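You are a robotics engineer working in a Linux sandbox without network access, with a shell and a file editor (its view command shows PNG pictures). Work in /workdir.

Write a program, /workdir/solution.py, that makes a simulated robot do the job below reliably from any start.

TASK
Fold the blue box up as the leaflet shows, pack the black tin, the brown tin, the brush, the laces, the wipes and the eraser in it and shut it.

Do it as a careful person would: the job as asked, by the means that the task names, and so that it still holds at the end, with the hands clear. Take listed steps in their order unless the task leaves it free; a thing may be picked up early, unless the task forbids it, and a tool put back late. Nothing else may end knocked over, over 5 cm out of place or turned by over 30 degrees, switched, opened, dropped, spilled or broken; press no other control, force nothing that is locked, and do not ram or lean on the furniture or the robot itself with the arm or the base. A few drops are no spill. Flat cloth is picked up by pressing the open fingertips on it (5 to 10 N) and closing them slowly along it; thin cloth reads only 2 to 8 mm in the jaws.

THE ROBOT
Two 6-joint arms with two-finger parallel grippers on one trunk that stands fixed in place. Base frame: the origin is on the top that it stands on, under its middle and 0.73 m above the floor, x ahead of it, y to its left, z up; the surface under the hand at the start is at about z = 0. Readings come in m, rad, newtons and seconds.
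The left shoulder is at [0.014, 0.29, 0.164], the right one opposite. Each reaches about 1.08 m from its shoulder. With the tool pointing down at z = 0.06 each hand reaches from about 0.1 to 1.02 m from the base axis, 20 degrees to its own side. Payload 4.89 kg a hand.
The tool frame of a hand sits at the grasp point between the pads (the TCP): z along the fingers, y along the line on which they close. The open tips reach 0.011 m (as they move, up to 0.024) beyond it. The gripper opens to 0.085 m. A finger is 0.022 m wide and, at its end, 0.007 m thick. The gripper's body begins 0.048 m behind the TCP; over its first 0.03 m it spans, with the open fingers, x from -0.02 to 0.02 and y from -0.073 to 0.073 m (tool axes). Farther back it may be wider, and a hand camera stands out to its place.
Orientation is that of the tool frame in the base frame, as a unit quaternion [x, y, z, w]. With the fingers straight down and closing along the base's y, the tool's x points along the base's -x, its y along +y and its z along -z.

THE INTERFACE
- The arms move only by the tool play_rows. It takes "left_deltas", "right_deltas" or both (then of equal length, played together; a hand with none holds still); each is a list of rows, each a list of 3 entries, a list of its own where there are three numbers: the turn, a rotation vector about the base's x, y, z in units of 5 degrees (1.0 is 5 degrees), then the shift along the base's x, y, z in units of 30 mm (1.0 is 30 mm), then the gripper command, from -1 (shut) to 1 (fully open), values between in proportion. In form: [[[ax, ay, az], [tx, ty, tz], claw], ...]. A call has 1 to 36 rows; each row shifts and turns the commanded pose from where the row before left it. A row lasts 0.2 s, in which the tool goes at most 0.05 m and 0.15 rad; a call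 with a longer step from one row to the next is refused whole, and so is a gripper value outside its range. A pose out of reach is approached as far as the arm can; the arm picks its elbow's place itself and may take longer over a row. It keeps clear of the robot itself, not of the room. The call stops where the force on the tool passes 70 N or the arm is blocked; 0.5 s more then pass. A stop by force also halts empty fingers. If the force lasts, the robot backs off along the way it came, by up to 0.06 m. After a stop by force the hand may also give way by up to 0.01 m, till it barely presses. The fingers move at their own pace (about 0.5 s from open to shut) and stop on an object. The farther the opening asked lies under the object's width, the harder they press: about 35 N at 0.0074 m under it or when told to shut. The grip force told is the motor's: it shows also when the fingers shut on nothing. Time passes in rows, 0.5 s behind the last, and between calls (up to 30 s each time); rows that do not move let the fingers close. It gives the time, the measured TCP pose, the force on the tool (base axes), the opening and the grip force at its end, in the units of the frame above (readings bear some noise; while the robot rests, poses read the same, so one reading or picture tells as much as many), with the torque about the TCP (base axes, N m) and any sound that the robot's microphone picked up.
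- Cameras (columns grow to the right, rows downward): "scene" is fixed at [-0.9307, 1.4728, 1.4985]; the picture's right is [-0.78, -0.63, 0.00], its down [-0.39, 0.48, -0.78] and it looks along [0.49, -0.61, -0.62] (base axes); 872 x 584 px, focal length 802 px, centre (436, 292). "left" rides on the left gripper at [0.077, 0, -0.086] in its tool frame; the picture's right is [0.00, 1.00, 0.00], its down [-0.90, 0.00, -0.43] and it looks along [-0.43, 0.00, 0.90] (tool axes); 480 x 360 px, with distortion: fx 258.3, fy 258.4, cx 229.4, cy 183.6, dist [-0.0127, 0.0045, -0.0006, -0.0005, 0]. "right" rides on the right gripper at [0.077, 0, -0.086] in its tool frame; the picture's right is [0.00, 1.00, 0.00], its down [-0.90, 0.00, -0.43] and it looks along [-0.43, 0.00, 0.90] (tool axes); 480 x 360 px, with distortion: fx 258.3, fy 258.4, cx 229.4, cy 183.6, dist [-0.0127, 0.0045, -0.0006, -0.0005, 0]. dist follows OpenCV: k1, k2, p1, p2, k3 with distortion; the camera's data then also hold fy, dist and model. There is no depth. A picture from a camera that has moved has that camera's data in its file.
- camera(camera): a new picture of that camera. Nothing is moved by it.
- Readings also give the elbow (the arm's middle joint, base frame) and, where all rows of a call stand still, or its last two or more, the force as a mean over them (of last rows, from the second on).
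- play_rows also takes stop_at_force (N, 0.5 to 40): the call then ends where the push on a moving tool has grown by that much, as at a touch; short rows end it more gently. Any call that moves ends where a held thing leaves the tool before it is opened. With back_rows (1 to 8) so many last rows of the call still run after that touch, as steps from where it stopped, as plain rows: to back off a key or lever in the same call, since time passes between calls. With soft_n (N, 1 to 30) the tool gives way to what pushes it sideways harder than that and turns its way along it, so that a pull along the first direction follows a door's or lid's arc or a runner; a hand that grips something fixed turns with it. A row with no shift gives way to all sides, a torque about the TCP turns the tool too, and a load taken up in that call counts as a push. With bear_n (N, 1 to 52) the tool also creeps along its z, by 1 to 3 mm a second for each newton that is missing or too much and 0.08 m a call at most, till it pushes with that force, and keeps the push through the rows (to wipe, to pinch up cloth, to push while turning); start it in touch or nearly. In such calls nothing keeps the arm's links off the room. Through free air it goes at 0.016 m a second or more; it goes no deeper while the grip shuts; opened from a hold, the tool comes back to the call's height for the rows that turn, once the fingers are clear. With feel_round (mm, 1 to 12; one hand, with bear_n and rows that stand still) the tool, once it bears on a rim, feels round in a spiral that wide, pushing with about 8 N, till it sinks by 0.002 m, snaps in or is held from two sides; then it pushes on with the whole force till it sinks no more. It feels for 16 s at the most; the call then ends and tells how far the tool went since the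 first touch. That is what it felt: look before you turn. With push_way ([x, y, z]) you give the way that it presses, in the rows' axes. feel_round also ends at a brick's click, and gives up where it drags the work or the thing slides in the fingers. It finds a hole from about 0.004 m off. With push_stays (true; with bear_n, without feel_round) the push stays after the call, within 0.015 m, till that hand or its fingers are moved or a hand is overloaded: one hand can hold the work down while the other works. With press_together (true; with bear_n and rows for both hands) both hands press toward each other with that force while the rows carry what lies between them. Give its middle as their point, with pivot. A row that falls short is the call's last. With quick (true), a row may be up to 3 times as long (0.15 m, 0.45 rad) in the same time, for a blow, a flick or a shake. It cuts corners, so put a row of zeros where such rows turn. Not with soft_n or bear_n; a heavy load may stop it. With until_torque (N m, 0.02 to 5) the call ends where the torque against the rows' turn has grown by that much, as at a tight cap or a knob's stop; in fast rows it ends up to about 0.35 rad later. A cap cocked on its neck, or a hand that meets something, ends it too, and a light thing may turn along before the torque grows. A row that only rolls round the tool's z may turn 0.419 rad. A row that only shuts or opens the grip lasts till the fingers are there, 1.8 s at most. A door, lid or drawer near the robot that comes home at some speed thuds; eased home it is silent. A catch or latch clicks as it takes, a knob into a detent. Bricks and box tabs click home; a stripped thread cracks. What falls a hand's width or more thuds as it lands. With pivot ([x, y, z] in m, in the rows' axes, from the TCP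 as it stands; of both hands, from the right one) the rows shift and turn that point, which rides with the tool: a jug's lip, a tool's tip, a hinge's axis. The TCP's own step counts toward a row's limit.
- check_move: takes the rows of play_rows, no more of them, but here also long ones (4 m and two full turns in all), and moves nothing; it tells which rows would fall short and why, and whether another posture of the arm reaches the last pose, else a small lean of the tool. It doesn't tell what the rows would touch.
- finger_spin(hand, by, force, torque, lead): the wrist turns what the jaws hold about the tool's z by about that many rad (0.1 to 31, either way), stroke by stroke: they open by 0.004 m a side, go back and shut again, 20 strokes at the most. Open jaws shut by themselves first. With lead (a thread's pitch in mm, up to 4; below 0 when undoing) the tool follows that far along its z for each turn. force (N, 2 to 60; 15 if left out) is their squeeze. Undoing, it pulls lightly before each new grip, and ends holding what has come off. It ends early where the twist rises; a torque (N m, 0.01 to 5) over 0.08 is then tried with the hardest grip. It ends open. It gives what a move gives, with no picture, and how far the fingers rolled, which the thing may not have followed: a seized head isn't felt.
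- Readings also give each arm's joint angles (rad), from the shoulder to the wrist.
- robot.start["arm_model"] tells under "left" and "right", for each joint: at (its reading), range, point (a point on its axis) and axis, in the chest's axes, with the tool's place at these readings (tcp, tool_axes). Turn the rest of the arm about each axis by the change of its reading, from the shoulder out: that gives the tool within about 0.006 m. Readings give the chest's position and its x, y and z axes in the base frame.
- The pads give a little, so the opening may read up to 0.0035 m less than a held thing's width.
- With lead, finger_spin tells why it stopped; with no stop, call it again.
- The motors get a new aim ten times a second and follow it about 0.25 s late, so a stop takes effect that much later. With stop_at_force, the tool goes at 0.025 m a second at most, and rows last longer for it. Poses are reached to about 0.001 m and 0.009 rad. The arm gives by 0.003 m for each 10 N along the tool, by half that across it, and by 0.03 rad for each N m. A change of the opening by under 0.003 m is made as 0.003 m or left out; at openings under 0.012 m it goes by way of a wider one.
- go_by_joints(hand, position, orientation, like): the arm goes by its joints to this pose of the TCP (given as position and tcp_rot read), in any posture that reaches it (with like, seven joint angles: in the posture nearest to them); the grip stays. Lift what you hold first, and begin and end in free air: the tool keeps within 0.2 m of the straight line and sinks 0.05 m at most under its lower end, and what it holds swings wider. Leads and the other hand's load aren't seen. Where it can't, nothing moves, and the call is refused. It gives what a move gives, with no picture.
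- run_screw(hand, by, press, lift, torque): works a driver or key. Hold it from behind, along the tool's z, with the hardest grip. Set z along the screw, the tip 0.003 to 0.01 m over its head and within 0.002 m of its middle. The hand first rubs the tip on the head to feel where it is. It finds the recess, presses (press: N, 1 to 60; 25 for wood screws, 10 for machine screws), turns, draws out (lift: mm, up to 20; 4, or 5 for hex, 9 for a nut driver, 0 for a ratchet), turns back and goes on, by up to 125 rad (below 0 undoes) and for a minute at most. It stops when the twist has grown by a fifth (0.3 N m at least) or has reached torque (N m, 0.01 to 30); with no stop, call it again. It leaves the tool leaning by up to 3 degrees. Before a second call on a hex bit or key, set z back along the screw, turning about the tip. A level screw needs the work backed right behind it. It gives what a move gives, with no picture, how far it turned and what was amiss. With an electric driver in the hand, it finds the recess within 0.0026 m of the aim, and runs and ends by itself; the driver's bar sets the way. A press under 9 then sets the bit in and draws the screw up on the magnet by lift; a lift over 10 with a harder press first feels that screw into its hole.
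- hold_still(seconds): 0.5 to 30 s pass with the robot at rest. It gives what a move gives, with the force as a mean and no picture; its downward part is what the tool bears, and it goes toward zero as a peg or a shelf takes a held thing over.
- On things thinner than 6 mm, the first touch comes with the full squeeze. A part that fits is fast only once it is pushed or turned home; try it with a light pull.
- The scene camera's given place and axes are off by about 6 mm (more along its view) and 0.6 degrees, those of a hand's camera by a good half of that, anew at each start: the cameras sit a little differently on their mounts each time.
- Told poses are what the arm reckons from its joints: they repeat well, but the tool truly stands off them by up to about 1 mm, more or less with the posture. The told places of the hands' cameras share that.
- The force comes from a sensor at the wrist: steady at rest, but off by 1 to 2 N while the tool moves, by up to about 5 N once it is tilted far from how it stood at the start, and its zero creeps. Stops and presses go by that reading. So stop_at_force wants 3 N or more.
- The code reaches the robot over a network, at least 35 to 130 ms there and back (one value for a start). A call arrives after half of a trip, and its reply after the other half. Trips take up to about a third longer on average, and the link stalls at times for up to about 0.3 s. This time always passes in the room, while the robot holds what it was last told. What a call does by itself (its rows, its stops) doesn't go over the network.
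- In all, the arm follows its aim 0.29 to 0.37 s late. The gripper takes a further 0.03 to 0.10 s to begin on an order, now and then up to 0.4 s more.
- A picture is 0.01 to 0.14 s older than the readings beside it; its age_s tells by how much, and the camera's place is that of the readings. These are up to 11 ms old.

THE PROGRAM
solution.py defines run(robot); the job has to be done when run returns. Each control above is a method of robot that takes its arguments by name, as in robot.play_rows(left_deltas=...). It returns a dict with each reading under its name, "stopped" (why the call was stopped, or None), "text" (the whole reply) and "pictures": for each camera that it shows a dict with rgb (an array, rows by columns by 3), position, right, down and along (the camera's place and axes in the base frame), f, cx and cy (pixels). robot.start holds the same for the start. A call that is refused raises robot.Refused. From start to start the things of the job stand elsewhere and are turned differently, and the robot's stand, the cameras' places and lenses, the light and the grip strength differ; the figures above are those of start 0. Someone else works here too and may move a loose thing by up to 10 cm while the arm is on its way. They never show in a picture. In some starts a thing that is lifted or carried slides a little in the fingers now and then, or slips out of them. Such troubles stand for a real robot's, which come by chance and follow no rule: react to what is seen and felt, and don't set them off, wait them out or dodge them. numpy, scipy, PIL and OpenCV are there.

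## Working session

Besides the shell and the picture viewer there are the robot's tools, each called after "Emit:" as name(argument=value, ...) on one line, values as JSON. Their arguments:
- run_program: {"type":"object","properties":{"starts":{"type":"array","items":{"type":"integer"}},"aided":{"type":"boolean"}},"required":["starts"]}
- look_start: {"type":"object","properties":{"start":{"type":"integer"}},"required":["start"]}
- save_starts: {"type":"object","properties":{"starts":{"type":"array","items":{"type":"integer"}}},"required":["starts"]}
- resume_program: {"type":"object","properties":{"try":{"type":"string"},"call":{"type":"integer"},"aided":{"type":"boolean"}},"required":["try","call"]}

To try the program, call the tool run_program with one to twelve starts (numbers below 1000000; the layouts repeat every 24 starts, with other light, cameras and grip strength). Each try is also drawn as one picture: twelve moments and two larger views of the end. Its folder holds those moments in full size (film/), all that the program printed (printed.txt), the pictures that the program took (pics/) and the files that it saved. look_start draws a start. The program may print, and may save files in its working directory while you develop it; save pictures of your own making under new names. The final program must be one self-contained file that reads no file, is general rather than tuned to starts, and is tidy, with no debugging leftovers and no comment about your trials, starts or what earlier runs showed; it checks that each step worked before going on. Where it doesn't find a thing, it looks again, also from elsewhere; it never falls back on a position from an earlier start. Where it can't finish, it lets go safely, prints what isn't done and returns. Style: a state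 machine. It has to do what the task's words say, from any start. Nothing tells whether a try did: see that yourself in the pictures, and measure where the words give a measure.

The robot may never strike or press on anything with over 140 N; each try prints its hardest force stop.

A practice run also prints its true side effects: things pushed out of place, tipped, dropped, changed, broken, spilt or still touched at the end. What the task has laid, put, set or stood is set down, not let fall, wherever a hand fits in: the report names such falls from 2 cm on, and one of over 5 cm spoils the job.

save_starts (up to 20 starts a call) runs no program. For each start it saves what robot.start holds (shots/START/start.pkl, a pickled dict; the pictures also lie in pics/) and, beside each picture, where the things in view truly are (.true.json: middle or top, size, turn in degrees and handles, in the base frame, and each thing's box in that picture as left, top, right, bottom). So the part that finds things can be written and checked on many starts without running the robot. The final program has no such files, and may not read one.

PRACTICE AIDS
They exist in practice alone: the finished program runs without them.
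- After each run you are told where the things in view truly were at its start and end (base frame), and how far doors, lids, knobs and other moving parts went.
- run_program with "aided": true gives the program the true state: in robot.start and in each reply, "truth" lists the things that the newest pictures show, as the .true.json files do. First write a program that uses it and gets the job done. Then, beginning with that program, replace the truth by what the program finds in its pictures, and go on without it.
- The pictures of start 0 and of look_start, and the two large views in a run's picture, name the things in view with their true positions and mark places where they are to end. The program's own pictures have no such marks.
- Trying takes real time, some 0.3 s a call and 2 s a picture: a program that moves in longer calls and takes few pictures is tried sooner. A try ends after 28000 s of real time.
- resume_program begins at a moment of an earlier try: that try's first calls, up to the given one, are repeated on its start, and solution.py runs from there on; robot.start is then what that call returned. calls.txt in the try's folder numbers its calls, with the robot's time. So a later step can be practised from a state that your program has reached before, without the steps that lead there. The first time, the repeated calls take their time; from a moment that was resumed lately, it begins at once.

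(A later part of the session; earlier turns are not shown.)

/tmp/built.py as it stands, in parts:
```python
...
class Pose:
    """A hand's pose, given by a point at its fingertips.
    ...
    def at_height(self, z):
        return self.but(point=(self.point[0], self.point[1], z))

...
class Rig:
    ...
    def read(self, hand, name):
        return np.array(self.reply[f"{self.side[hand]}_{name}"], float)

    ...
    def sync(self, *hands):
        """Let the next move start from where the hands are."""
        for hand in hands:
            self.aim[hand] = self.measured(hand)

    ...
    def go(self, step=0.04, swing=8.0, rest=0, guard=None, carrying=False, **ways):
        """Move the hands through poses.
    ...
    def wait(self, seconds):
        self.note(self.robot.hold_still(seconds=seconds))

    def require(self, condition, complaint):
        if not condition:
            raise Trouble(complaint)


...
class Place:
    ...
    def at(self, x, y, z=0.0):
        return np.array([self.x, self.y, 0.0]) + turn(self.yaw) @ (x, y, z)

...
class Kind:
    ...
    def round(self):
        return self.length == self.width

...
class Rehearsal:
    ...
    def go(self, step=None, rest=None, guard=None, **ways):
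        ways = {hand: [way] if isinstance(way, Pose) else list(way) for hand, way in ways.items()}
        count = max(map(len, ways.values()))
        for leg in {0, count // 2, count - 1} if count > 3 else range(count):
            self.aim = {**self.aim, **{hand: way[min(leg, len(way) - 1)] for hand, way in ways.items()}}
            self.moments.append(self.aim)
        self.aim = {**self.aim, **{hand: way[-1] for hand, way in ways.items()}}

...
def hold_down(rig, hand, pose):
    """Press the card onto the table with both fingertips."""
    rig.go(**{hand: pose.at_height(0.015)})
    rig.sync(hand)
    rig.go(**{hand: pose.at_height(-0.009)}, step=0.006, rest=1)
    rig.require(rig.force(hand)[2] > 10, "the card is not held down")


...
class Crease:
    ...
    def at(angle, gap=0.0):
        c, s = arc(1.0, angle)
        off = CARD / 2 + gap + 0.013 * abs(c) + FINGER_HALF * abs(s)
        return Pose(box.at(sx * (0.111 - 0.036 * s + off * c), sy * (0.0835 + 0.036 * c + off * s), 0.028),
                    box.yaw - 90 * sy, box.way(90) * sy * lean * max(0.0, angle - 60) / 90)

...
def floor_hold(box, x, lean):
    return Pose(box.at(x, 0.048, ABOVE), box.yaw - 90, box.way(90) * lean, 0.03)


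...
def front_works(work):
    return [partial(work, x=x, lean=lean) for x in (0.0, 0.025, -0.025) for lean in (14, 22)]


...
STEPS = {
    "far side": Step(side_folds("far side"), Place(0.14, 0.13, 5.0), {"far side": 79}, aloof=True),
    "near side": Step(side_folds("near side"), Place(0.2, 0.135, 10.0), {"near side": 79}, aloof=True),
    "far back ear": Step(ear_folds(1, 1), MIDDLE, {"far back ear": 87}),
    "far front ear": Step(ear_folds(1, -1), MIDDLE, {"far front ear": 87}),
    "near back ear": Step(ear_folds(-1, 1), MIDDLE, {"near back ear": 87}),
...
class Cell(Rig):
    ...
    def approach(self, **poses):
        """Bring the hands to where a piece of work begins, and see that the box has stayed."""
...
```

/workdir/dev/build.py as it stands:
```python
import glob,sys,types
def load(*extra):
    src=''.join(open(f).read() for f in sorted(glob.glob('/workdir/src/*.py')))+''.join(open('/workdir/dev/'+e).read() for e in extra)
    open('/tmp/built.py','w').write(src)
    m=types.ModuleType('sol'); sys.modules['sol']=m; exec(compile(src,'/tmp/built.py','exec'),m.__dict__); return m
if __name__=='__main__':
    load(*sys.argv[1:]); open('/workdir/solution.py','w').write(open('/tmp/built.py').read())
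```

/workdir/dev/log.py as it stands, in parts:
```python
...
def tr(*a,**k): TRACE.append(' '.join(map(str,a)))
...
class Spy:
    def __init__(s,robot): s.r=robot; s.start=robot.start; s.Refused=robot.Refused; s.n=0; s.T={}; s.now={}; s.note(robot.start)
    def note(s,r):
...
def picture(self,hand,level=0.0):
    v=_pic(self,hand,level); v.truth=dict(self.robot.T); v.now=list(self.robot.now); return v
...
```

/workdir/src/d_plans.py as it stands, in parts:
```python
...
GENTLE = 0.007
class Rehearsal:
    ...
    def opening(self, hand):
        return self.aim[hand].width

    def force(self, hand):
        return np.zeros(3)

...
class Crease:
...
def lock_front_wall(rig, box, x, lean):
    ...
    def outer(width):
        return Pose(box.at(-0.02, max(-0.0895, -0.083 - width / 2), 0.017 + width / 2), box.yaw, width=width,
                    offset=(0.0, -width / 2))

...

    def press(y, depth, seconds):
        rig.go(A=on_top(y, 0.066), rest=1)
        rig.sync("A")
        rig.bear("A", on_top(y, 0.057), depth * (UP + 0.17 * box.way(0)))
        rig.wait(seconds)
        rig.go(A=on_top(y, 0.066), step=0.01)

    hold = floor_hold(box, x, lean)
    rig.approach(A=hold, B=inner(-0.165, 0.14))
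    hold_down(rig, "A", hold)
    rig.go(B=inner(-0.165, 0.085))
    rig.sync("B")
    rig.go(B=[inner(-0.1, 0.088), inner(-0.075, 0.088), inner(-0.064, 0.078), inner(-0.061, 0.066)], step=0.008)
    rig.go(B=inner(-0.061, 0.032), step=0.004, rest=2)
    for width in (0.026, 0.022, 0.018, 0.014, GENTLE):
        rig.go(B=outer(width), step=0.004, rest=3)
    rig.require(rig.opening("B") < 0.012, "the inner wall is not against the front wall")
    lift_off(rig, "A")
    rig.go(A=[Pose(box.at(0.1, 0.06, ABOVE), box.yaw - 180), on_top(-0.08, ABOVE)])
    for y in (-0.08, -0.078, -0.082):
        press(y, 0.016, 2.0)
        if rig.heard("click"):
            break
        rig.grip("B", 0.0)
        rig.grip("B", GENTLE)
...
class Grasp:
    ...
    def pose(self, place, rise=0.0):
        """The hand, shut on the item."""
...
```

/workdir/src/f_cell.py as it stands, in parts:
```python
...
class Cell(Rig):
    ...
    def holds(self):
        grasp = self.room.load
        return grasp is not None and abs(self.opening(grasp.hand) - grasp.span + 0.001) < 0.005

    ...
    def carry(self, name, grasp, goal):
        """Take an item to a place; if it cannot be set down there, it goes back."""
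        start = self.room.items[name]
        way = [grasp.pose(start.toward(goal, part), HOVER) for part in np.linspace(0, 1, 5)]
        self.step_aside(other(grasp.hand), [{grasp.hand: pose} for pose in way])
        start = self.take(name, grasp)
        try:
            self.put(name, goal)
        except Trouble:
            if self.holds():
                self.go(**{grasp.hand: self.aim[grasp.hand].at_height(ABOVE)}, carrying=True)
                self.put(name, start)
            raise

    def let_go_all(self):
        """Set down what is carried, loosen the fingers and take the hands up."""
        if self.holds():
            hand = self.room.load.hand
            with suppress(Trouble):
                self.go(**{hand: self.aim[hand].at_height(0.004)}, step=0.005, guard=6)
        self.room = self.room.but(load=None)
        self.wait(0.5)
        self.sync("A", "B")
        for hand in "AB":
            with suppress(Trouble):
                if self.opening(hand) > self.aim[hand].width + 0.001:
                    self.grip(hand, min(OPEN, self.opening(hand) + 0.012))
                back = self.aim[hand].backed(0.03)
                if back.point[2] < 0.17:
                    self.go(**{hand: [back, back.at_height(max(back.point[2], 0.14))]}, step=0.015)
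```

Emit:
resume_program(try="062_start1", call=337, aided=true)

```text
start 1: the program crashed; ended at 592 s after 2 calls; force stops 0; side effects: none; picture: runs/066_start1/film.png
truly, at the start (base frame, m): blue box middle [0.233, -0.122, 0.002], turned -172.0 degrees; black tin middle [0.279, 0.171, 0.011], turned -30.0 degrees; blue box inside top [0.233, -0.124, 0.003], turned -172.0 degrees; brown tin middle [0.19, 0.247, 0.011], turned 170.0 degrees; brush middle [0.269, 0.328, 0.012], turned 156.0 degrees; laces middle [0.019, 0.128, 0.009], turned 82.0 degrees; wipes middle [0.153, 0.163, 0.01], turned -164.0 degrees; eraser middle [0.381, 0.14, 0.009], turned -50.0 degrees; blue box left front ear middle [0.349, 0.007, 0.002], turned to -0.0 degrees (shut 90.0, open 0.0); blue box left side middle [0.365, -0.104, 0.002], turned to 0.0 degrees (shut 90.0, open 0.0); blue box left back ear middle [0.38, -0.216, 0.002], turned to 0.0 degrees (shut 90.0, open 0.0); blue box front wall middle [0.218, -0.01, 0.002], turned to -0.0 degrees (shut 90.0, open 0.0); blue box wall top middle [0.214, 0.02, 0.002], turned to -0.0 degrees (shut 90.0, open 0.0); blue box inner wall middle [0.21, 0.049, 0.002], turned to -0.0 degrees (shut 90.0, open 0.0); blue box back wall middle [0.248, -0.234, 0.002], turned to -0.0 degrees (shut 90.0, open 0.0)
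truly, at the end (base frame, m): blue box middle [0.201, -0.019, 0.002], turned 172.0 degrees; black tin middle [0.364, 0.405, 0.011], turned -30.0 degrees; blue box inside top [0.201, -0.021, 0.003], turned 172.0 degrees; brown tin middle [0.19, 0.247, 0.011], turned 170.0 degrees; brush middle [0.269, 0.328, 0.012], turned 156.0 degrees; laces middle [0.019, 0.128, 0.009], turned 82.0 degrees; wipes middle [0.365, 0.495, 0.01], turned 180.0 degrees; eraser middle [0.381, 0.14, 0.009], turned -50.0 degrees; blue box inner wall middle [0.219, 0.11, 0.073], turned to 24.8 degrees (shut 90.0, open 0.0); blue box wall top middle [0.218, 0.102, 0.045], turned to 1.1 degrees (shut 90.0, open 0.0); blue box front wall middle [0.215, 0.084, 0.022], turned to 50.5 degrees (shut 90.0, open 0.0); blue box right front ear middle [0.13, 0.076, 0.034], turned to 87.1 degrees (shut 90.0, open 0.0); blue box left front ear middle [0.295, 0.054, 0.033], turned to 86.6 degrees (shut 90.0, open 0.0); blue box right side middle [0.09, -0.004, 0.028], turned to 77.3 degrees (shut 90.0, open 0.0); blue box left side middle [0.312, -0.034, 0.028], turned to 79.0 degrees (shut 90.0, open 0.0); blue box left lid wing middle [0.292, -0.258, 0.002], turned to 0.0 degrees (shut 90.0, open 0.0)
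truly, parts that move: blue box left front ear turns from 90 (shut) to 0 (open) degrees: -0 at the start, -0 to 86.6 on the way, 86.6 at the end; blue box left side turns from 90 (shut) to 0 (open) degrees: 0 at the start, 0 to 79 on the way, 79 at the end; blue box left back ear turns from 90 (shut) to 0 (open) degrees: 0 at the start, 0 to 84.8 on the way, 84.8 at the end; blue box front wall turns from 90 (shut) to 0 (open) degrees: -0 at the start, -0 to 50.5 on the way, 50.5 at the end; blue box wall top turns from 90 (shut) to 0 (open) degrees: -0 at the start, -0 to 1.1 on the way, 1.1 at the end; blue box inner wall turns from 90 (shut) to 0 (open) degrees: -0 at the start, -0 to 24.8 on the way, 24.8 at the end; blue box back wall turns from 90 (shut) to 0 (open) degrees: -0 at the start, -0 to -0 on the way, -0 at the end; blue box right back ear turns from 90 (shut) to 0 (open) degrees: 87.6 at the start, 87.6 to 87.6 on the way, 87.6 at the end
Traceback (most recent call last):
  File "solution.py", line 2137, in run
    try: JOB.run()
         ~~~~~~~^^
  File "solution.py", line 1893, in run
    state = getattr(self, state.name.lower())()
  File "solution.py", line 2118, in g
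    r=f(self)
  File "solution.py", line 1948, in fold
    self.cell.perform(*STEPS[self.subject].choice(room.without(*(n for n in KINDS if n not in self.left)), room.carton))
    ~~~~~~~~~~~~~~~~~^^^^^^^^^^^^^^^^^^^^^^^^^^^^^^^^^^^^^^^^^^^^^^^^^^^^^^^^^^^^^^^^^^^^^^^^^^^^^^^^^^^^^^^^^^^^^^^^^^^
  File "solution.py", line 1735, in perform
    work(self, box)
    ~~~~^^^^^^^^^^^
  File "solution.py", line 881, in lock_front_wall
    rig.approach(A=hold, B=inner(-0.165, 0.14))
    ~~~~~~~~~~~~^^^^^^^^^^^^^^^^^^^^^^^^^^^^^^^
  File "solution.py", line 1718, in approach
    self.travel(hand, poses[hand])
    ~~~~~~~~~~~^^^^^^^^^^^^^^^^^^^
  File "solution.py", line 1696, in travel
    self.go(**{hand: way}, rest=1, carrying=room.load is not None)
    ~~~~~~~^^^^^^^^^^^^^^^^^^^^^^^^^^^^^^^^^^^^^^^^^^^^^^^^^^^^^^^
  File "solution.py", line 205, in go
    self.note(self.robot.play_rows(**self.rows(part), **options))
              ~~~~~~~~~~~~~~~~~~~~^^^^^^^^^^^^^^^^^^^^^^^^^^^^^^
  File "solution.py", line 2079, in g
    if 'now' in t and n.startswith('blue') and abs(t['now']-s.last.get(n,0))>.9: s.last[n]=t['now']; o.append('%s:%.0f'%(SHORT.get(n[9:],''.join(k[0] for k in n[9:].split()).upper()),t['now']))
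                                                            ^^^^^^^^^^
AttributeError: 'function' object has no attribute 'get'
```

```bash
cd /workdir && sed -i "s/s.T={}; s.now={}; s.note(robot.start)/s.T={}; s.now={}; s.last={}; s.t=0; s.note(robot.start)/; /s.last=getattr(s,'last',{})/d" dev/log.py && python dev/build.py dbg.py log.py cfg.py
```

```text
(no output)
```

Emit:
resume_program(try="062_start1", call=337, aided=true)

```text
start 1: the program ran to its end; ended at 621 s after 21 calls; force stops 0; side effects: kit box front is still touched; kit box inner is still touched; picture: runs/067_start1/film.png
truly, at the start (base frame, m): blue box middle [0.233, -0.122, 0.002], turned -172.0 degrees; black tin middle [0.279, 0.171, 0.011], turned -30.0 degrees; blue box inside top [0.233, -0.124, 0.003], turned -172.0 degrees; brown tin middle [0.19, 0.247, 0.011], turned 170.0 degrees; brush middle [0.269, 0.328, 0.012], turned 156.0 degrees; laces middle [0.019, 0.128, 0.009], turned 82.0 degrees; wipes middle [0.153, 0.163, 0.01], turned -164.0 degrees; eraser middle [0.381, 0.14, 0.009], turned -50.0 degrees; blue box left front ear middle [0.349, 0.007, 0.002], turned to -0.0 degrees (shut 90.0, open 0.0); blue box left side middle [0.365, -0.104, 0.002], turned to 0.0 degrees (shut 90.0, open 0.0); blue box left back ear middle [0.38, -0.216, 0.002], turned to 0.0 degrees (shut 90.0, open 0.0); blue box front wall middle [0.218, -0.01, 0.002], turned to -0.0 degrees (shut 90.0, open 0.0); blue box wall top middle [0.214, 0.02, 0.002], turned to -0.0 degrees (shut 90.0, open 0.0); blue box inner wall middle [0.21, 0.049, 0.002], turned to -0.0 degrees (shut 90.0, open 0.0); blue box back wall middle [0.248, -0.234, 0.002], turned to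 -0.0 degrees (shut 90.0, open 0.0)
truly, at the end (base frame, m): blue box middle [0.202, -0.002, 0.075], turned 172.0 degrees; black tin middle [0.364, 0.405, 0.011], turned -30.0 degrees; blue box inside top [0.202, -0.004, 0.076], turned 172.0 degrees; brown tin middle [0.19, 0.247, 0.011], turned 170.0 degrees; brush middle [0.269, 0.328, 0.012], turned 156.0 degrees; laces middle [0.019, 0.128, 0.009], turned 82.0 degrees; wipes middle [0.365, 0.495, 0.01], turned 180.0 degrees; eraser middle [0.381, 0.14, 0.009], turned -50.0 degrees; blue box wall top middle [0.212, 0.067, 0.154], turned to 38.8 degrees (shut 90.0, open 0.0); blue box inner wall middle [0.209, 0.049, 0.134], turned to 94.1 degrees (shut 90.0, open 0.0); blue box front wall middle [0.213, 0.075, 0.126], turned to 85.9 degrees (shut 90.0, open 0.0); blue box right front ear middle [0.134, 0.081, 0.126], turned to 89.1 degrees (shut 90.0, open 0.0); blue box left front ear middle [0.29, 0.059, 0.126], turned to 89.1 degrees (shut 90.0, open 0.0); blue box left back ear middle [0.268, -0.102, 0.078], turned to 84.5 degrees (shut 90.0, open 0.0); blue box right back ear middle [0.112, -0.08, 0.079], turned to 87.1 degrees (shut 90.0, open 0.0); blue box back wall middle [0.187, -0.11, 0.045], turned to 2.9 degrees (shut 90.0, open 0.0)
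truly, parts that move: blue box left front ear turns from 90 (shut) to 0 (open) degrees: -0 at the start, -0 to 90.9 on the way, 89.1 at the end; blue box left side turns from 90 (shut) to 0 (open) degrees: 0 at the start, 0 to 79 on the way, 79 at the end; blue box left back ear turns from 90 (shut) to 0 (open) degrees: 0 at the start, 0 to 84.8 on the way, 84.5 at the end; blue box front wall turns from 90 (shut) to 0 (open) degrees: -0 at the start, -0 to 90.5 on the way, 85.9 at the end; blue box wall top turns from 90 (shut) to 0 (open) degrees: -0 at the start, -0 to 58.5 on the way, 38.8 at the end; blue box inner wall turns from 90 (shut) to 0 (open) degrees: -0 at the start, -0 to 121.3 on the way, 94.1 at the end; blue box back wall turns from 90 (shut) to 0 (open) degrees: -0 at the start, -0 to 2.9 on the way, 2.9 at the end; blue box right back ear turns from 90 (shut) to 0 (open) degrees: 87.6 at the start, 87.1 to 87.6 on the way, 87.1 at the end
fold (tabs): the inner wall is not against the front wall
Not done: tabs, far wing, near wing, flap, black tin, brown tin, brush, laces, wipes, eraser, lid
```

```bash
cd /workdir && cat runs/067_start1/trace.txt; echo; cat runs/061_start0/printed.txt | head -40
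```

```text
[337 t579] plan 
[337 t579] fold tabs
   339 travel 17 B(204 -147 140.0 y8 l0 w30) d(0.2 0.0 0.2) F(1 2 -0) w30.0 IW:25 RBE:88 LBE:85 RS:77 LS:79 WT:1 RFE:87 LFE:87 FW:50 box 201 19 2 
   341 travel 13 A(195 67 100.0 y-82 l14 w30) d(0.4 0.3 0.5) F(0 -0 0) w30.0 
   344 hold_down 3 A(195 67 15.0 y-82 l14 w30) d(0.1 -0.5 -0.3) F(-0 -0 -0) w30.0 
   345 hold_down 5 A(195 67 -9.0 y-82 l14 w30) d(1.2 -0.2 13.4) F(-3 4 39) w31.8 
   346 lock_fron 2 A*(195 67 -9.0 y-82 l14 w30) d(1.2 -0.2 13.4) F(-3 3 39) w31.8 B(204 -147 85.0 y8 l0 w30) d(-0.2 -0.2 0.1) F(-0 1 1) w30.0 
   347 lock_fron 17 A*(195 67 -9.0 y-82 l14 w30) d(1.3 -0.3 13.4) F(-3 3 39) w31.8 B(190 -44 66.0 y8 l0 w30) d(0.9 1.2 1.1) F(-0 1 4) w30.0 IW:73 WT:8 RFE:90 LFE:90 FW:90 
   348 lock_fron 11 A*(195 67 -9.0 y-82 l14 w30) d(1.4 -0.4 13.4) F(-3 3 39) w31.8 B(190 -44 32.0 y8 l0 w30) d(0.4 8.4 12.1) F(-11 18 30) w47.7 IW:99 WT:7 
   349 lock_fron 4 A*(195 67 -9.0 y-82 l14 w30) d(1.4 -0.5 13.4) F(-3 2 39) w31.8 B(193 -72 30.0 y8 l0 w26) d(0.8 7.0 12.0) F(-7 11 33) w43.3 IW:105 WT:10 
   350 lock_fron 4 A*(195 67 -9.0 y-82 l14 w30) d(1.4 -0.5 13.5) F(-3 2 39) w31.8 B(193 -72 28.0 y8 l0 w22) d(0.9 6.3 12.6) F(-7 9 34) w37.7 IW:108 WT:14 
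   351 lock_fron 4 A*(195 67 -9.0 y-82 l14 w30) d(1.5 -0.6 13.4) F(-3 2 39) w31.8 B(193 -72 26.0 y8 l0 w18) d(1.2 4.7 14.3) F(-8 1 41) w25.2 IW:110 WT:22 RFE:91 LFE:91 
   352 lock_fron 4 A*(195 67 -9.0 y-82 l14 w30) d(1.5 -0.6 13.5) F(-3 2 38) w31.8 B(193 -72 24.0 y8 l0 w14) d(1.5 3.4 11.4) F(-7 -0 33) w20.7 IW:114 WT:35 RFE:90 LFE:90 
   353 lock_fron 4 A*(195 67 -9.0 y-82 l14 w30) d(1.5 -0.6 13.5) F(-2 2 39) w31.8 B(193 -69 20.5 y8 l0 w7) d(2.3 2.1 8.7) F(-1 -3 26) w16.3 IW:116 WT:48 
fold (tabs): the inner wall is not against the front wall
[353 t611] give_up tabs
Not done: tabs, far wing, near wing, flap, black tin, brown tin, brush, laces, wipes, eraser, lid
   354 let_go_al  A*(195 67 -9.0 y-82 l14 w30) d(1.5 -0.6 13.5) F(-2 2 39) w31.8 B*(193 -69 20.5 y8 l0 w7) d(2.5 -0.2 3.3) F(0 -6 13) w10.7 IW:121 WT:54 FW:90 
   355 let_go_al 3 A(196 67 6.1 y-82 l14 w44) d(1.0 -0.5 1.2) F(1 -0 0) w44.4 B*(195 -69 23.8 y8 l0 w7) d(-0.4 0.5 -1.0) F(2 -2 8) w10.0 WT:57 
   356 let_go_al 9 A(195 74 140.0 y-82 l14 w44) d(-1.6 1.4 -13.8) F(0 0 0) w44.4 B*(195 -69 23.8 y8 l0 w7) d(-0.5 0.4 -1.3) F(2 -2 8) w9.6 IW:120 RS:88 WT:58 
   357 let_go_al 3 B(195 -69 23.7 y8 l0 w22) d(-0.5 0.7 -1.0) F(0 2 2) w22.9 IW:110 WT:47 FW:89 box 202 14 2 
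   358 let_go_al 8 B(195 -69 140.0 y8 l0 w22) d(-1.8 0.8 -3.2) F(0 2 -0) w22.9 IW:94 WT:39 FW:86 BW:3 box 202 2 75 
[453 t803] plan 
[453 t803] slide tabs
    look 220,16,7.7 share 0.89 err(0.4 0.6 -0.3) | 8.0 0 FW:50.4 IW:26.1 LBE:88.1 LFE:87.2 LS:77.7 RBE:85.5 RFE:86.1 RS:79.4 WT:1
[472 t842] fold tabs
    call 492 play_rows stopped in row 3 (left hand): the held thing left the tool; the commanded pose is now the measured one None
    ready FW 90.5 WT 58.6 IW 120.3 tab -79.5 box 1 0 0 A [ 75.2 -76.4  65.9] F[0. 0. 0.] w0.0000 B [-18.5 -86.5  25.9] F[-0.  1. -0.] w0.0093
    0.049 FW 90.1 WT 69.2 IW 110.8 tab -80.0 box 1 0 0 A [ 74.4 -77.3  59.6] F[-1.  2. 29.] w0.0000 B [-18.4 -86.6  25.9] F[ 0. -1. -0.] w0.0093
    call 496 play_rows None click, click
    0.043 FW 90.0 WT 82.2 IW 98.3 tab -80.0 box 1 0 0 A [ 74.6 -77.2  57.9] F[-0.  5. 42.] w0.0000 B [-18.4 -86.7  25.8] F[ 1. -1. -0.] w0.0096
    0.04 FW 90.1 WT 89.8 IW 90.7 tab -80.0 box 1 0 0 A [ 74.7 -77.5  57. ] F[-1.  5. 46.] w0.0000 B [-18.4 -86.7  25.8] F[ 1. -2. -0.] w0.0096
    0.037 FW 90.0 WT 93.3 IW 87.3 tab -80.1 box 1 0 0 A [ 74.7 -77.7  56.5] F[-1.  5. 52.] w0.0000 B [-18.4 -86.7  25.7] F[ 1. -2. -0.] w0.0096
    B open FW 89.8 WT 94.7 IW 85.7 tab -79.9 box 1 0 0 A [ 74.7 -78.3  56.3] F[-2.  4. 52.] w0.0000 B [-18.3 -86.4  26.4] F[-0.  0. -1.] w0.0301
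    dwell FW 89.6 WT 95.0 IW 85.4 tab -79.9 box 1 0 -1 A [ 74.8 -78.7  56.3] F[-1.  3. 52.] w0.0000 B [-18.3 -86.4  26.4] F[-0.  0. -0.] w0.0301
    off FW 89.5 WT 93.3 IW 85.9 tab -78.8 box -0 -1 -1 B [-18.4 -86.4  26.2] F[-0.  0. -0.] w0.0301
    end FW 89.5 WT 93.3 IW 85.9 tab -78.8 box -0 -1 -1
    pinch FW 89.5 WT 93.1 IW 87.4 tab -80.0 box -0 0 -1 B [  0.1 -82.6  35. ] F[-0. -0.  1.] w0.0096
9.9
    dragged FW 89.5 WT 93.0 IW 87.4 tab -79.9 box -1 1 0 B [  0.4 -82.6  34.9] F[-1.  1.  0.] w0.0096
    free FW 89.5 WT 91.4 IW 87.9 tab -78.9 box -1 1 0
    pinch FW 89.7 WT 91.4 IW 89.1 tab -80.0 box -1 -0 0 B [  0.7 -82.9  35.1] F[-1. -0. -0.] w0.0096
10.2
    dragged FW 89.5 WT 91.3 IW 89.2 tab -80.0 box -0 0 0 B [  0.7 -82.8  35. ] F[ 0. -1.  2.] w0.0096
    free FW 89.5 WT 89.8 IW 89.5 tab -78.9 box -0 0 0
    look 220,16,7.9 share 0.90 err(0.0 -0.4 -0.1) | 8.0 0 FW:89.5 IW:89.5 LBE:87.9 LFE:89.6 LS:89.8 RBE:85.4 RFE:89.6 RS:89.8 WT:89.8
```

```bash
cd /workdir && grep -n -A12 "\[337" runs/062_start1/printed.txt | cut -c1-260 | head -40; sed -n 337,362p runs/062_start1/calls.txt | cut -c1-200
```

```text
38:[337 t579] fold tabs
39-    call 353 play_rows stopped in row 3 (left hand): the held thing left the tool; the commanded pose is now the measured one None
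40-fold (tabs): the inner wall is not against the front wall
41-[354 t608] recover tabs
42-    look 196,46,7.1 share 0.73 err(0.1 -0.9 0.1) | 173.0 0 FW:51.7 IW:55.4 LBE:84.6 LFE:86.6 LS:79.5 RBE:87.3 RFE:87.1 RS:77.4 WT:1.5
43-[380 t648] plan tabs
44-[380 t648] fold tabs
45-fold (tabs): the inner wall is not against the front wall
46-[396 t681] recover tabs
47-    look 199,13,7.5 share 0.85 err(0.3 -0.8 -0.5) | 172.0 0 FW:52.3 IW:70.9 LBE:84.4 LFE:85.9 LS:79.5 RBE:87 RFE:85.2 RS:77.5 WT:16.2
48-[423 t724] plan tabs
49-[423 t724] park tabs
50-park (brush): there is no way to set it aside
337 579.3 s camera
338 579.7 s check_move
339 584.0 s play_rows
340 584.1 s check_move
341 587.6 s play_rows
342 587.7 s camera
343 587.8 s camera
344 589.1 s play_rows
345 591.4 s play_rows
346 592.4 s play_rows
347 596.5 s play_rows
348 599.4 s play_rows
349 600.9 s play_rows
350 602.3 s play_rows
351 603.8 s play_rows
352 605.3 s play_rows
353 606.7 s play_rows
354 608.0 s play_rows
355 609.0 s hold_still
356 611.7 s play_rows
357 618.6 s play_rows
358 620.9 s play_rows
359 621.0 s check_move
360 624.7 s play_rows
361 624.8 s check_move
362 627.5 s play_rows
```

```bash
cd /workdir && cat dev/mont.py && cat > dev/x5.py <<'EOF'

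def lock_front_wall(rig, box, x, lean):
    def inner(y, z):
        return Pose(box.at(-0.02, y, z), box.yaw, width=0.03, offset=(0.0, 0.015))
    hold = floor_hold(box, x, lean)
    rig.approach(A=hold, B=inner(-0.165, 0.14))
    hold_down(rig, "A", hold)
    rig.go(B=inner(-0.165, 0.085))
    rig.sync("B")
    rig.go(B=[inner(-0.1, 0.088), inner(-0.075, 0.088), inner(-0.064, 0.078), inner(-0.061, 0.066)], step=0.008)
    if isinstance(rig,Rehearsal): return
    for z in (.06,.054,.048,.042,.036,.032):
        rig.go(B=inner(-0.061, z), step=0.004, rest=1)
        tr('grip',rig.read('B','grip_force'),np.round(rig.read('B','ft_torque'),2)); rig.picture('B')
    rig.wait(2.0); rig.wait(2.0); rig.picture('B')
    raise SystemExit
STEPS['tabs']=replace(STEPS['tabs'],variants=front_works(lock_front_wall))
_run=run
def run(robot):
    try: _run(robot)
    except SystemExit: pass
EOF
python dev/build.py dbg.py log.py cfg.py x5.py
```

```text
import sys,glob,cv2,numpy as np
# usage: mont.py run [pattern] [cols] [scale] [first:last]
run=glob.glob('/workdir/runs/%s*'%sys.argv[1])[0]
pat=sys.argv[2] if len(sys.argv)>2 else '*'
cols=int(sys.argv[3]) if len(sys.argv)>3 else 3
sc=float(sys.argv[4]) if len(sys.argv)>4 else 1
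fs=[f for f in sorted(glob.glob(run+'/pics/%s.png'%pat),key=lambda f:int(f.split('/')[-1].split('_')[0])) if '/000_' not in f]
if len(sys.argv)>5: fs=eval('fs[%s]'%sys.argv[5])
W,H=int(480*sc),int(360*sc); ims=[]
for f in fs:
    im=cv2.imread(f)
    if im.shape[1]>480: im=im[:,47:-47]
    im=cv2.resize(im,(W,H),interpolation=cv2.INTER_AREA if im.shape[1]>W else cv2.INTER_CUBIC); cv2.putText(im,f.split('/')[-1][:-4],(4,16),0,0.55,(0,0,255),2); ims.append(im)
while len(ims)%cols: ims.append(np.zeros((H,W,3),'u1'))
cv2.imwrite('/tmp/a.jpg',np.vstack([np.hstack(ims[i:i+cols]) for i in range(0,len(ims),cols)]),[1,90])
```

Emit:
resume_program(try="062_start1", call=337, aided=true)

```text
start 1: the program ran to its end; ended at 614 s after 25 calls; force stops 0; side effects: kit box is still touched; kit box inner is still touched; picture: runs/068_start1/film.png
truly, at the start (base frame, m): blue box middle [0.233, -0.122, 0.002], turned -172.0 degrees; black tin middle [0.279, 0.171, 0.011], turned -30.0 degrees; blue box inside top [0.233, -0.124, 0.003], turned -172.0 degrees; brown tin middle [0.19, 0.247, 0.011], turned 170.0 degrees; brush middle [0.269, 0.328, 0.012], turned 156.0 degrees; laces middle [0.019, 0.128, 0.009], turned 82.0 degrees; wipes middle [0.153, 0.163, 0.01], turned -164.0 degrees; eraser middle [0.381, 0.14, 0.009], turned -50.0 degrees; blue box left front ear middle [0.349, 0.007, 0.002], turned to -0.0 degrees (shut 90.0, open 0.0); blue box left side middle [0.365, -0.104, 0.002], turned to 0.0 degrees (shut 90.0, open 0.0); blue box left back ear middle [0.38, -0.216, 0.002], turned to 0.0 degrees (shut 90.0, open 0.0); blue box front wall middle [0.218, -0.01, 0.002], turned to -0.0 degrees (shut 90.0, open 0.0); blue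 box wall top middle [0.214, 0.02, 0.002], turned to -0.0 degrees (shut 90.0, open 0.0); blue box inner wall middle [0.21, 0.049, 0.002], turned to -0.0 degrees (shut 90.0, open 0.0); blue box back wall middle [0.248, -0.234, 0.002], turned to -0.0 degrees (shut 90.0, open 0.0)
truly, at the end (base frame, m): blue box middle [0.201, -0.019, 0.001], turned 172.0 degrees; black tin middle [0.364, 0.405, 0.011], turned -30.0 degrees; blue box inside top [0.201, -0.02, 0.003], turned 172.0 degrees; brown tin middle [0.19, 0.247, 0.011], turned 170.0 degrees; brush middle [0.269, 0.328, 0.012], turned 156.0 degrees; laces middle [0.019, 0.128, 0.009], turned 82.0 degrees; wipes middle [0.365, 0.495, 0.01], turned 180.0 degrees; eraser middle [0.381, 0.14, 0.009], turned -50.0 degrees; blue box wall top middle [0.213, 0.066, 0.058], turned to 20.8 degrees (shut 90.0, open 0.0); blue box inner wall middle [0.211, 0.048, 0.041], turned to 118.2 degrees (shut 90.0, open 0.0); blue box front wall middle [0.213, 0.067, 0.028], turned to 89.6 degrees (shut 90.0, open 0.0); blue box back wall middle [0.186, -0.131, 0.002], turned to 0.2 degrees (shut 90.0, open 0.0); blue box right front ear middle [0.134, 0.075, 0.03], turned to 89.6 degrees (shut 90.0, open 0.0); blue box left back ear middle [0.269, -0.115, 0.03], turned to 84.8 degrees (shut 90.0, open 0.0); blue box right back ear middle [0.111, -0.092, 0.03], turned to 87.5 degrees (shut 90.0, open 0.0); blue box right side middle [0.094, -0.004, 0.028], turned to 85.0 degrees (shut 90.0, open 0.0)
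truly, parts that move: blue box left front ear turns from 90 (shut) to 0 (open) degrees: -0 at the start, -0 to 89.6 on the way, 89.6 at the end; blue box left side turns from 90 (shut) to 0 (open) degrees: 0 at the start, 0 to 79 on the way, 79 at the end; blue box left back ear turns from 90 (shut) to 0 (open) degrees: 0 at the start, 0 to 84.8 on the way, 84.8 at the end; blue box front wall turns from 90 (shut) to 0 (open) degrees: -0 at the start, -0 to 89.6 on the way, 89.6 at the end; blue box wall top turns from 90 (shut) to 0 (open) degrees: -0 at the start, -0 to 21.4 on the way, 20.8 at the end; blue box inner wall turns from 90 (shut) to 0 (open) degrees: -0 at the start, -0 to 118.2 on the way, 118.2 at the end; blue box back wall turns from 90 (shut) to 0 (open) degrees: -0 at the start, -0 to 0.2 on the way, 0.2 at the end; blue box right back ear turns from 90 (shut) to 0 (open) degrees: 87.6 at the start, 87.5 to 87.6 on the way, 87.5 at the end
```

```bash
cd /workdir && tail -17 runs/068_start1/trace.txt | sed 's/A\*[^B]*B(/B(/' ; python dev/mont.py 068 '*left*' 4 0.8 -7:
```

```text
   345 hold_down 6 A(195 67 -9.0 y-82 l14 w30) d(1.2 -0.3 13.3) F(-2 6 38) w32.9 
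   346 lock_fron 2 B(204 -147 85.0 y8 l0 w30) d(-0.2 0.7 -0.1) F(-0 1 1) w30.0 
   347 lock_fron 17 B(190 -44 66.0 y8 l0 w30) d(0.1 0.5 0.7) F(-1 1 4) w30.0 IW:74 WT:8 RFE:89 LFE:89 FW:89 
   348 lock_fron 3 B(190 -44 60.0 y8 l0 w30) d(-0.1 1.2 1.9) F(-1 2 7) w30.3 IW:82 
grip 1.1 [-0.05  0.03  0.  ]
   350 lock_fron 3 B(190 -44 54.0 y8 l0 w30) d(0.1 1.3 4.3) F(-2 2 12) w30.3 IW:89 
grip 2.0 [-0.12 -0.01  0.01]
   352 lock_fron 3 B(190 -44 48.0 y8 l0 w30) d(0.0 2.6 6.6) F(-5 3 18) w31.8 IW:94 
grip 4.7 [-0.17  0.05  0.  ]
   354 lock_fron 3 B(190 -44 42.0 y8 l0 w30) d(0.1 2.2 7.4) F(-4 3 20) w31.8 IW:102 WT:10 
grip 5.8 [-0.05  0.05  0.02]
   356 lock_fron 3 B(190 -44 36.0 y8 l0 w30) d(0.0 2.9 9.3) F(-5 3 25) w34.0 IW:107 WT:12 
grip 9.7 [ 0.07  0.12 -0.01]
   358 lock_fron 3 B(190 -44 32.0 y8 l0 w30) d(-0.0 3.1 9.3) F(-5 4 26) w35.2 IW:110 WT:15 
grip 11.2 [-0.07  0.13 -0.05]
   360 lock_fron  A*(195 67 -9.0 y-82 l14 w30) d(1.4 -0.8 13.3) F(-2 5 38) w32.9 B*(190 -44 32.0 y8 l0 w30) d(0.3 1.8 5.7) F(-2 3 15) w32.9 IW:115 WT:21 
   361 lock_fron  A*(195 67 -9.0 y-82 l14 w30) d(1.4 -0.8 13.3) F(-2 5 38) w32.9 B*(190 -44 32.0 y8 l0 w30) d(0.5 1.4 3.6) F(0 3 9) w31.1 IW:118 
```

View /tmp/a.jpg

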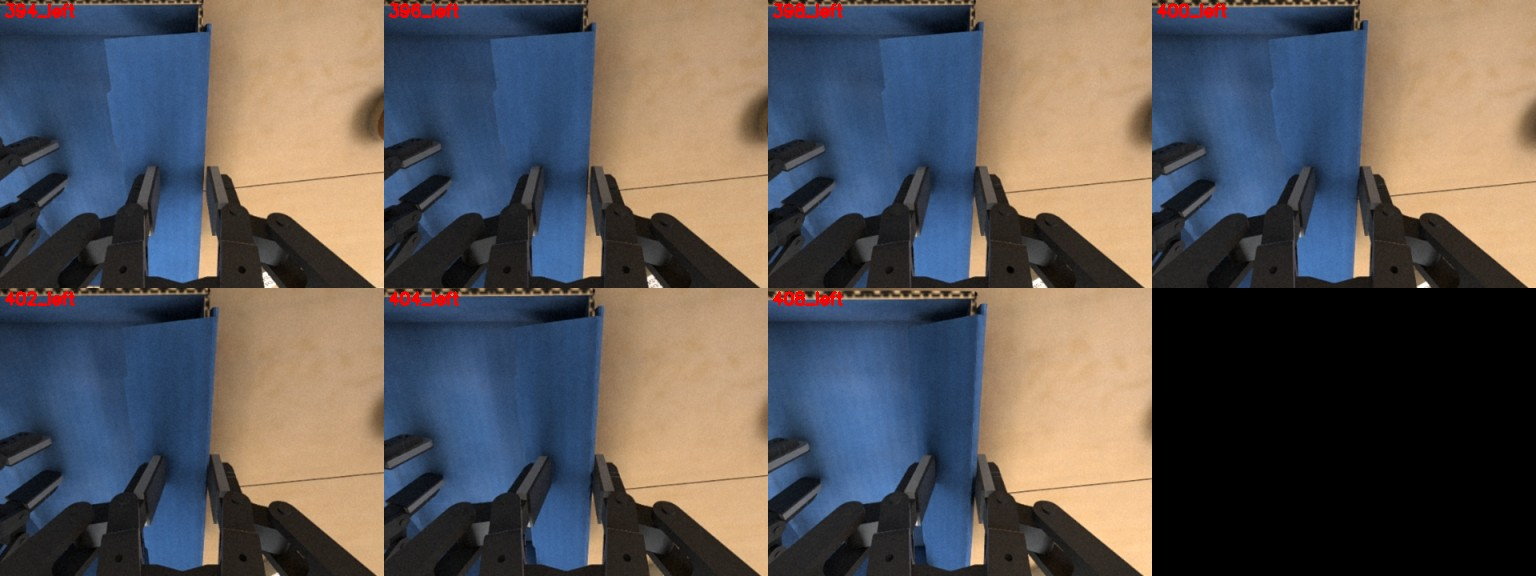

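```bash
cd /workdir && python - <<'EOF'
import re
p='src/d_plans.py'; s=open(p).read()
old=s[s.index('    rig.go(B=inner(-0.061, 0.032), step=0.004, rest=2)'):s.index('    rig.require(rig.opening("B") < 0.012')]
new='''    for z in (0.058, 0.051, 0.044, 0.038, 0.032):
        ease(inner(-0.061, z))
    for width in (0.026, 0.022, 0.018, 0.014, GENTLE):
        ease(outer(width))
'''
s=s.replace(old,new)
s=s.replace('''    def press(y, depth, seconds):
''','''    def ease(pose):
        """The creases yield slowly: go on only when they have followed."""
        rig.go(B=pose, step=0.002, rest=2)
        for _ in range(5):
            if rig.force("B")[2] > 12 or rig.opening("B") > pose.width + 0.004:
                rig.wait(1.5)

    def press(y, depth, seconds):
''')
open(p,'w').write(s)
p='src/f_cell.py'; s=open(p).read()
s=s.replace('''        if self.holds():
            hand = self.room.load.hand
            with suppress(Trouble):
                self.go(**{hand: self.aim[hand].at_height(0.004)}, step=0.005, guard=6)
''','''        play = 0.012 if self.room.load else 0.05
        if self.holds():
            hand = self.room.load.hand
            with suppress(Trouble):
                self.go(**{hand: self.aim[hand].at_height(0.004)}, step=0.005, guard=6)
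''').replace("self.opening(hand) + 0.012))\n                back","self.opening(hand) + play))\n                back")
open(p,'w').write(s)
EOF
python dev/build.py dbg.py log.py cfg.py
```

```text
(no output)
```

Emit:
resume_program(try="062_start1", call=337, aided=true)

```text
start 1: the program ran to its end; ended at 675 s after 48 calls; force stops 0; side effects: none; picture: runs/069_start1/film.png
truly, at the start (base frame, m): blue box middle [0.233, -0.122, 0.002], turned -172.0 degrees; black tin middle [0.279, 0.171, 0.011], turned -30.0 degrees; blue box inside top [0.233, -0.124, 0.003], turned -172.0 degrees; brown tin middle [0.19, 0.247, 0.011], turned 170.0 degrees; brush middle [0.269, 0.328, 0.012], turned 156.0 degrees; laces middle [0.019, 0.128, 0.009], turned 82.0 degrees; wipes middle [0.153, 0.163, 0.01], turned -164.0 degrees; eraser middle [0.381, 0.14, 0.009], turned -50.0 degrees; blue box left front ear middle [0.349, 0.007, 0.002], turned to -0.0 degrees (shut 90.0, open 0.0); blue box left side middle [0.365, -0.104, 0.002], turned to 0.0 degrees (shut 90.0, open 0.0); blue box left back ear middle [0.38, -0.216, 0.002], turned to 0.0 degrees (shut 90.0, open 0.0); blue box front wall middle [0.218, -0.01, 0.002], turned to -0.0 degrees (shut 90.0, open 0.0); blue box wall top middle [0.214, 0.02, 0.002], turned to -0.0 degrees (shut 90.0, open 0.0); blue box inner wall middle [0.21, 0.049, 0.002], turned to -0.0 degrees (shut 90.0, open 0.0); blue box back wall middle [0.248, -0.234, 0.002], turned to -0.0 degrees (shut 90.0, open 0.0)
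truly, at the end (base frame, m): blue box middle [0.202, -0.019, 0.002], turned 173.0 degrees; black tin middle [0.364, 0.405, 0.011], turned -30.0 degrees; blue box inside top [0.202, -0.021, 0.003], turned 173.0 degrees; brown tin middle [0.19, 0.247, 0.011], turned 170.0 degrees; brush middle [0.269, 0.328, 0.012], turned 156.0 degrees; laces middle [0.019, 0.128, 0.009], turned 82.0 degrees; wipes middle [0.365, 0.495, 0.01], turned 180.0 degrees; eraser middle [0.381, 0.14, 0.009], turned -50.0 degrees; blue box wall top middle [0.213, 0.064, 0.054], turned to 91.3 degrees (shut 90.0, open 0.0); blue box right back ear middle [0.114, -0.093, 0.028], turned to 87.5 degrees (shut 90.0, open 0.0); blue box left back ear middle [0.268, -0.114, 0.028], turned to 84.7 degrees (shut 90.0, open 0.0); blue box inner wall middle [0.212, 0.06, 0.028], turned to 87.9 degrees (shut 90.0, open 0.0); blue box left side middle [0.308, -0.033, 0.028], turned to 89.5 degrees (shut 90.0, open 0.0); blue box right side middle [0.096, -0.005, 0.028], turned to 89.5 degrees (shut 90.0, open 0.0); blue box front wall middle [0.213, 0.067, 0.028], turned to 89.5 degrees (shut 90.0, open 0.0); blue box back wall middle [0.188, -0.132, 0.002], turned to -0.1 degrees (shut 90.0, open 0.0)
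truly, parts that move: blue box left front ear turns from 90 (shut) to 0 (open) degrees: -0 at the start, -0 to 90 on the way, 89.6 at the end; blue box left side turns from 90 (shut) to 0 (open) degrees: 0 at the start, 0 to 89.5 on the way, 89.5 at the end; blue box left back ear turns from 90 (shut) to 0 (open) degrees: 0 at the start, 0 to 84.8 on the way, 84.7 at the end; blue box front wall turns from 90 (shut) to 0 (open) degrees: -0 at the start, -0 to 90.5 on the way, 89.5 at the end; blue box wall top turns from 90 (shut) to 0 (open) degrees: -0 at the start, -0 to 92.9 on the way, 91.3 at the end; blue box inner wall turns from 90 (shut) to 0 (open) degrees: -0 at the start, -0 to 125.7 on the way, 87.9 at the end; blue box back wall turns from 90 (shut) to 0 (open) degrees: -0 at the start, -0.1 to 0.2 on the way, -0.1 at the end; blue box right back ear turns from 90 (shut) to 0 (open) degrees: 87.6 at the start, 87.5 to 87.6 on the way, 87.5 at the end
```

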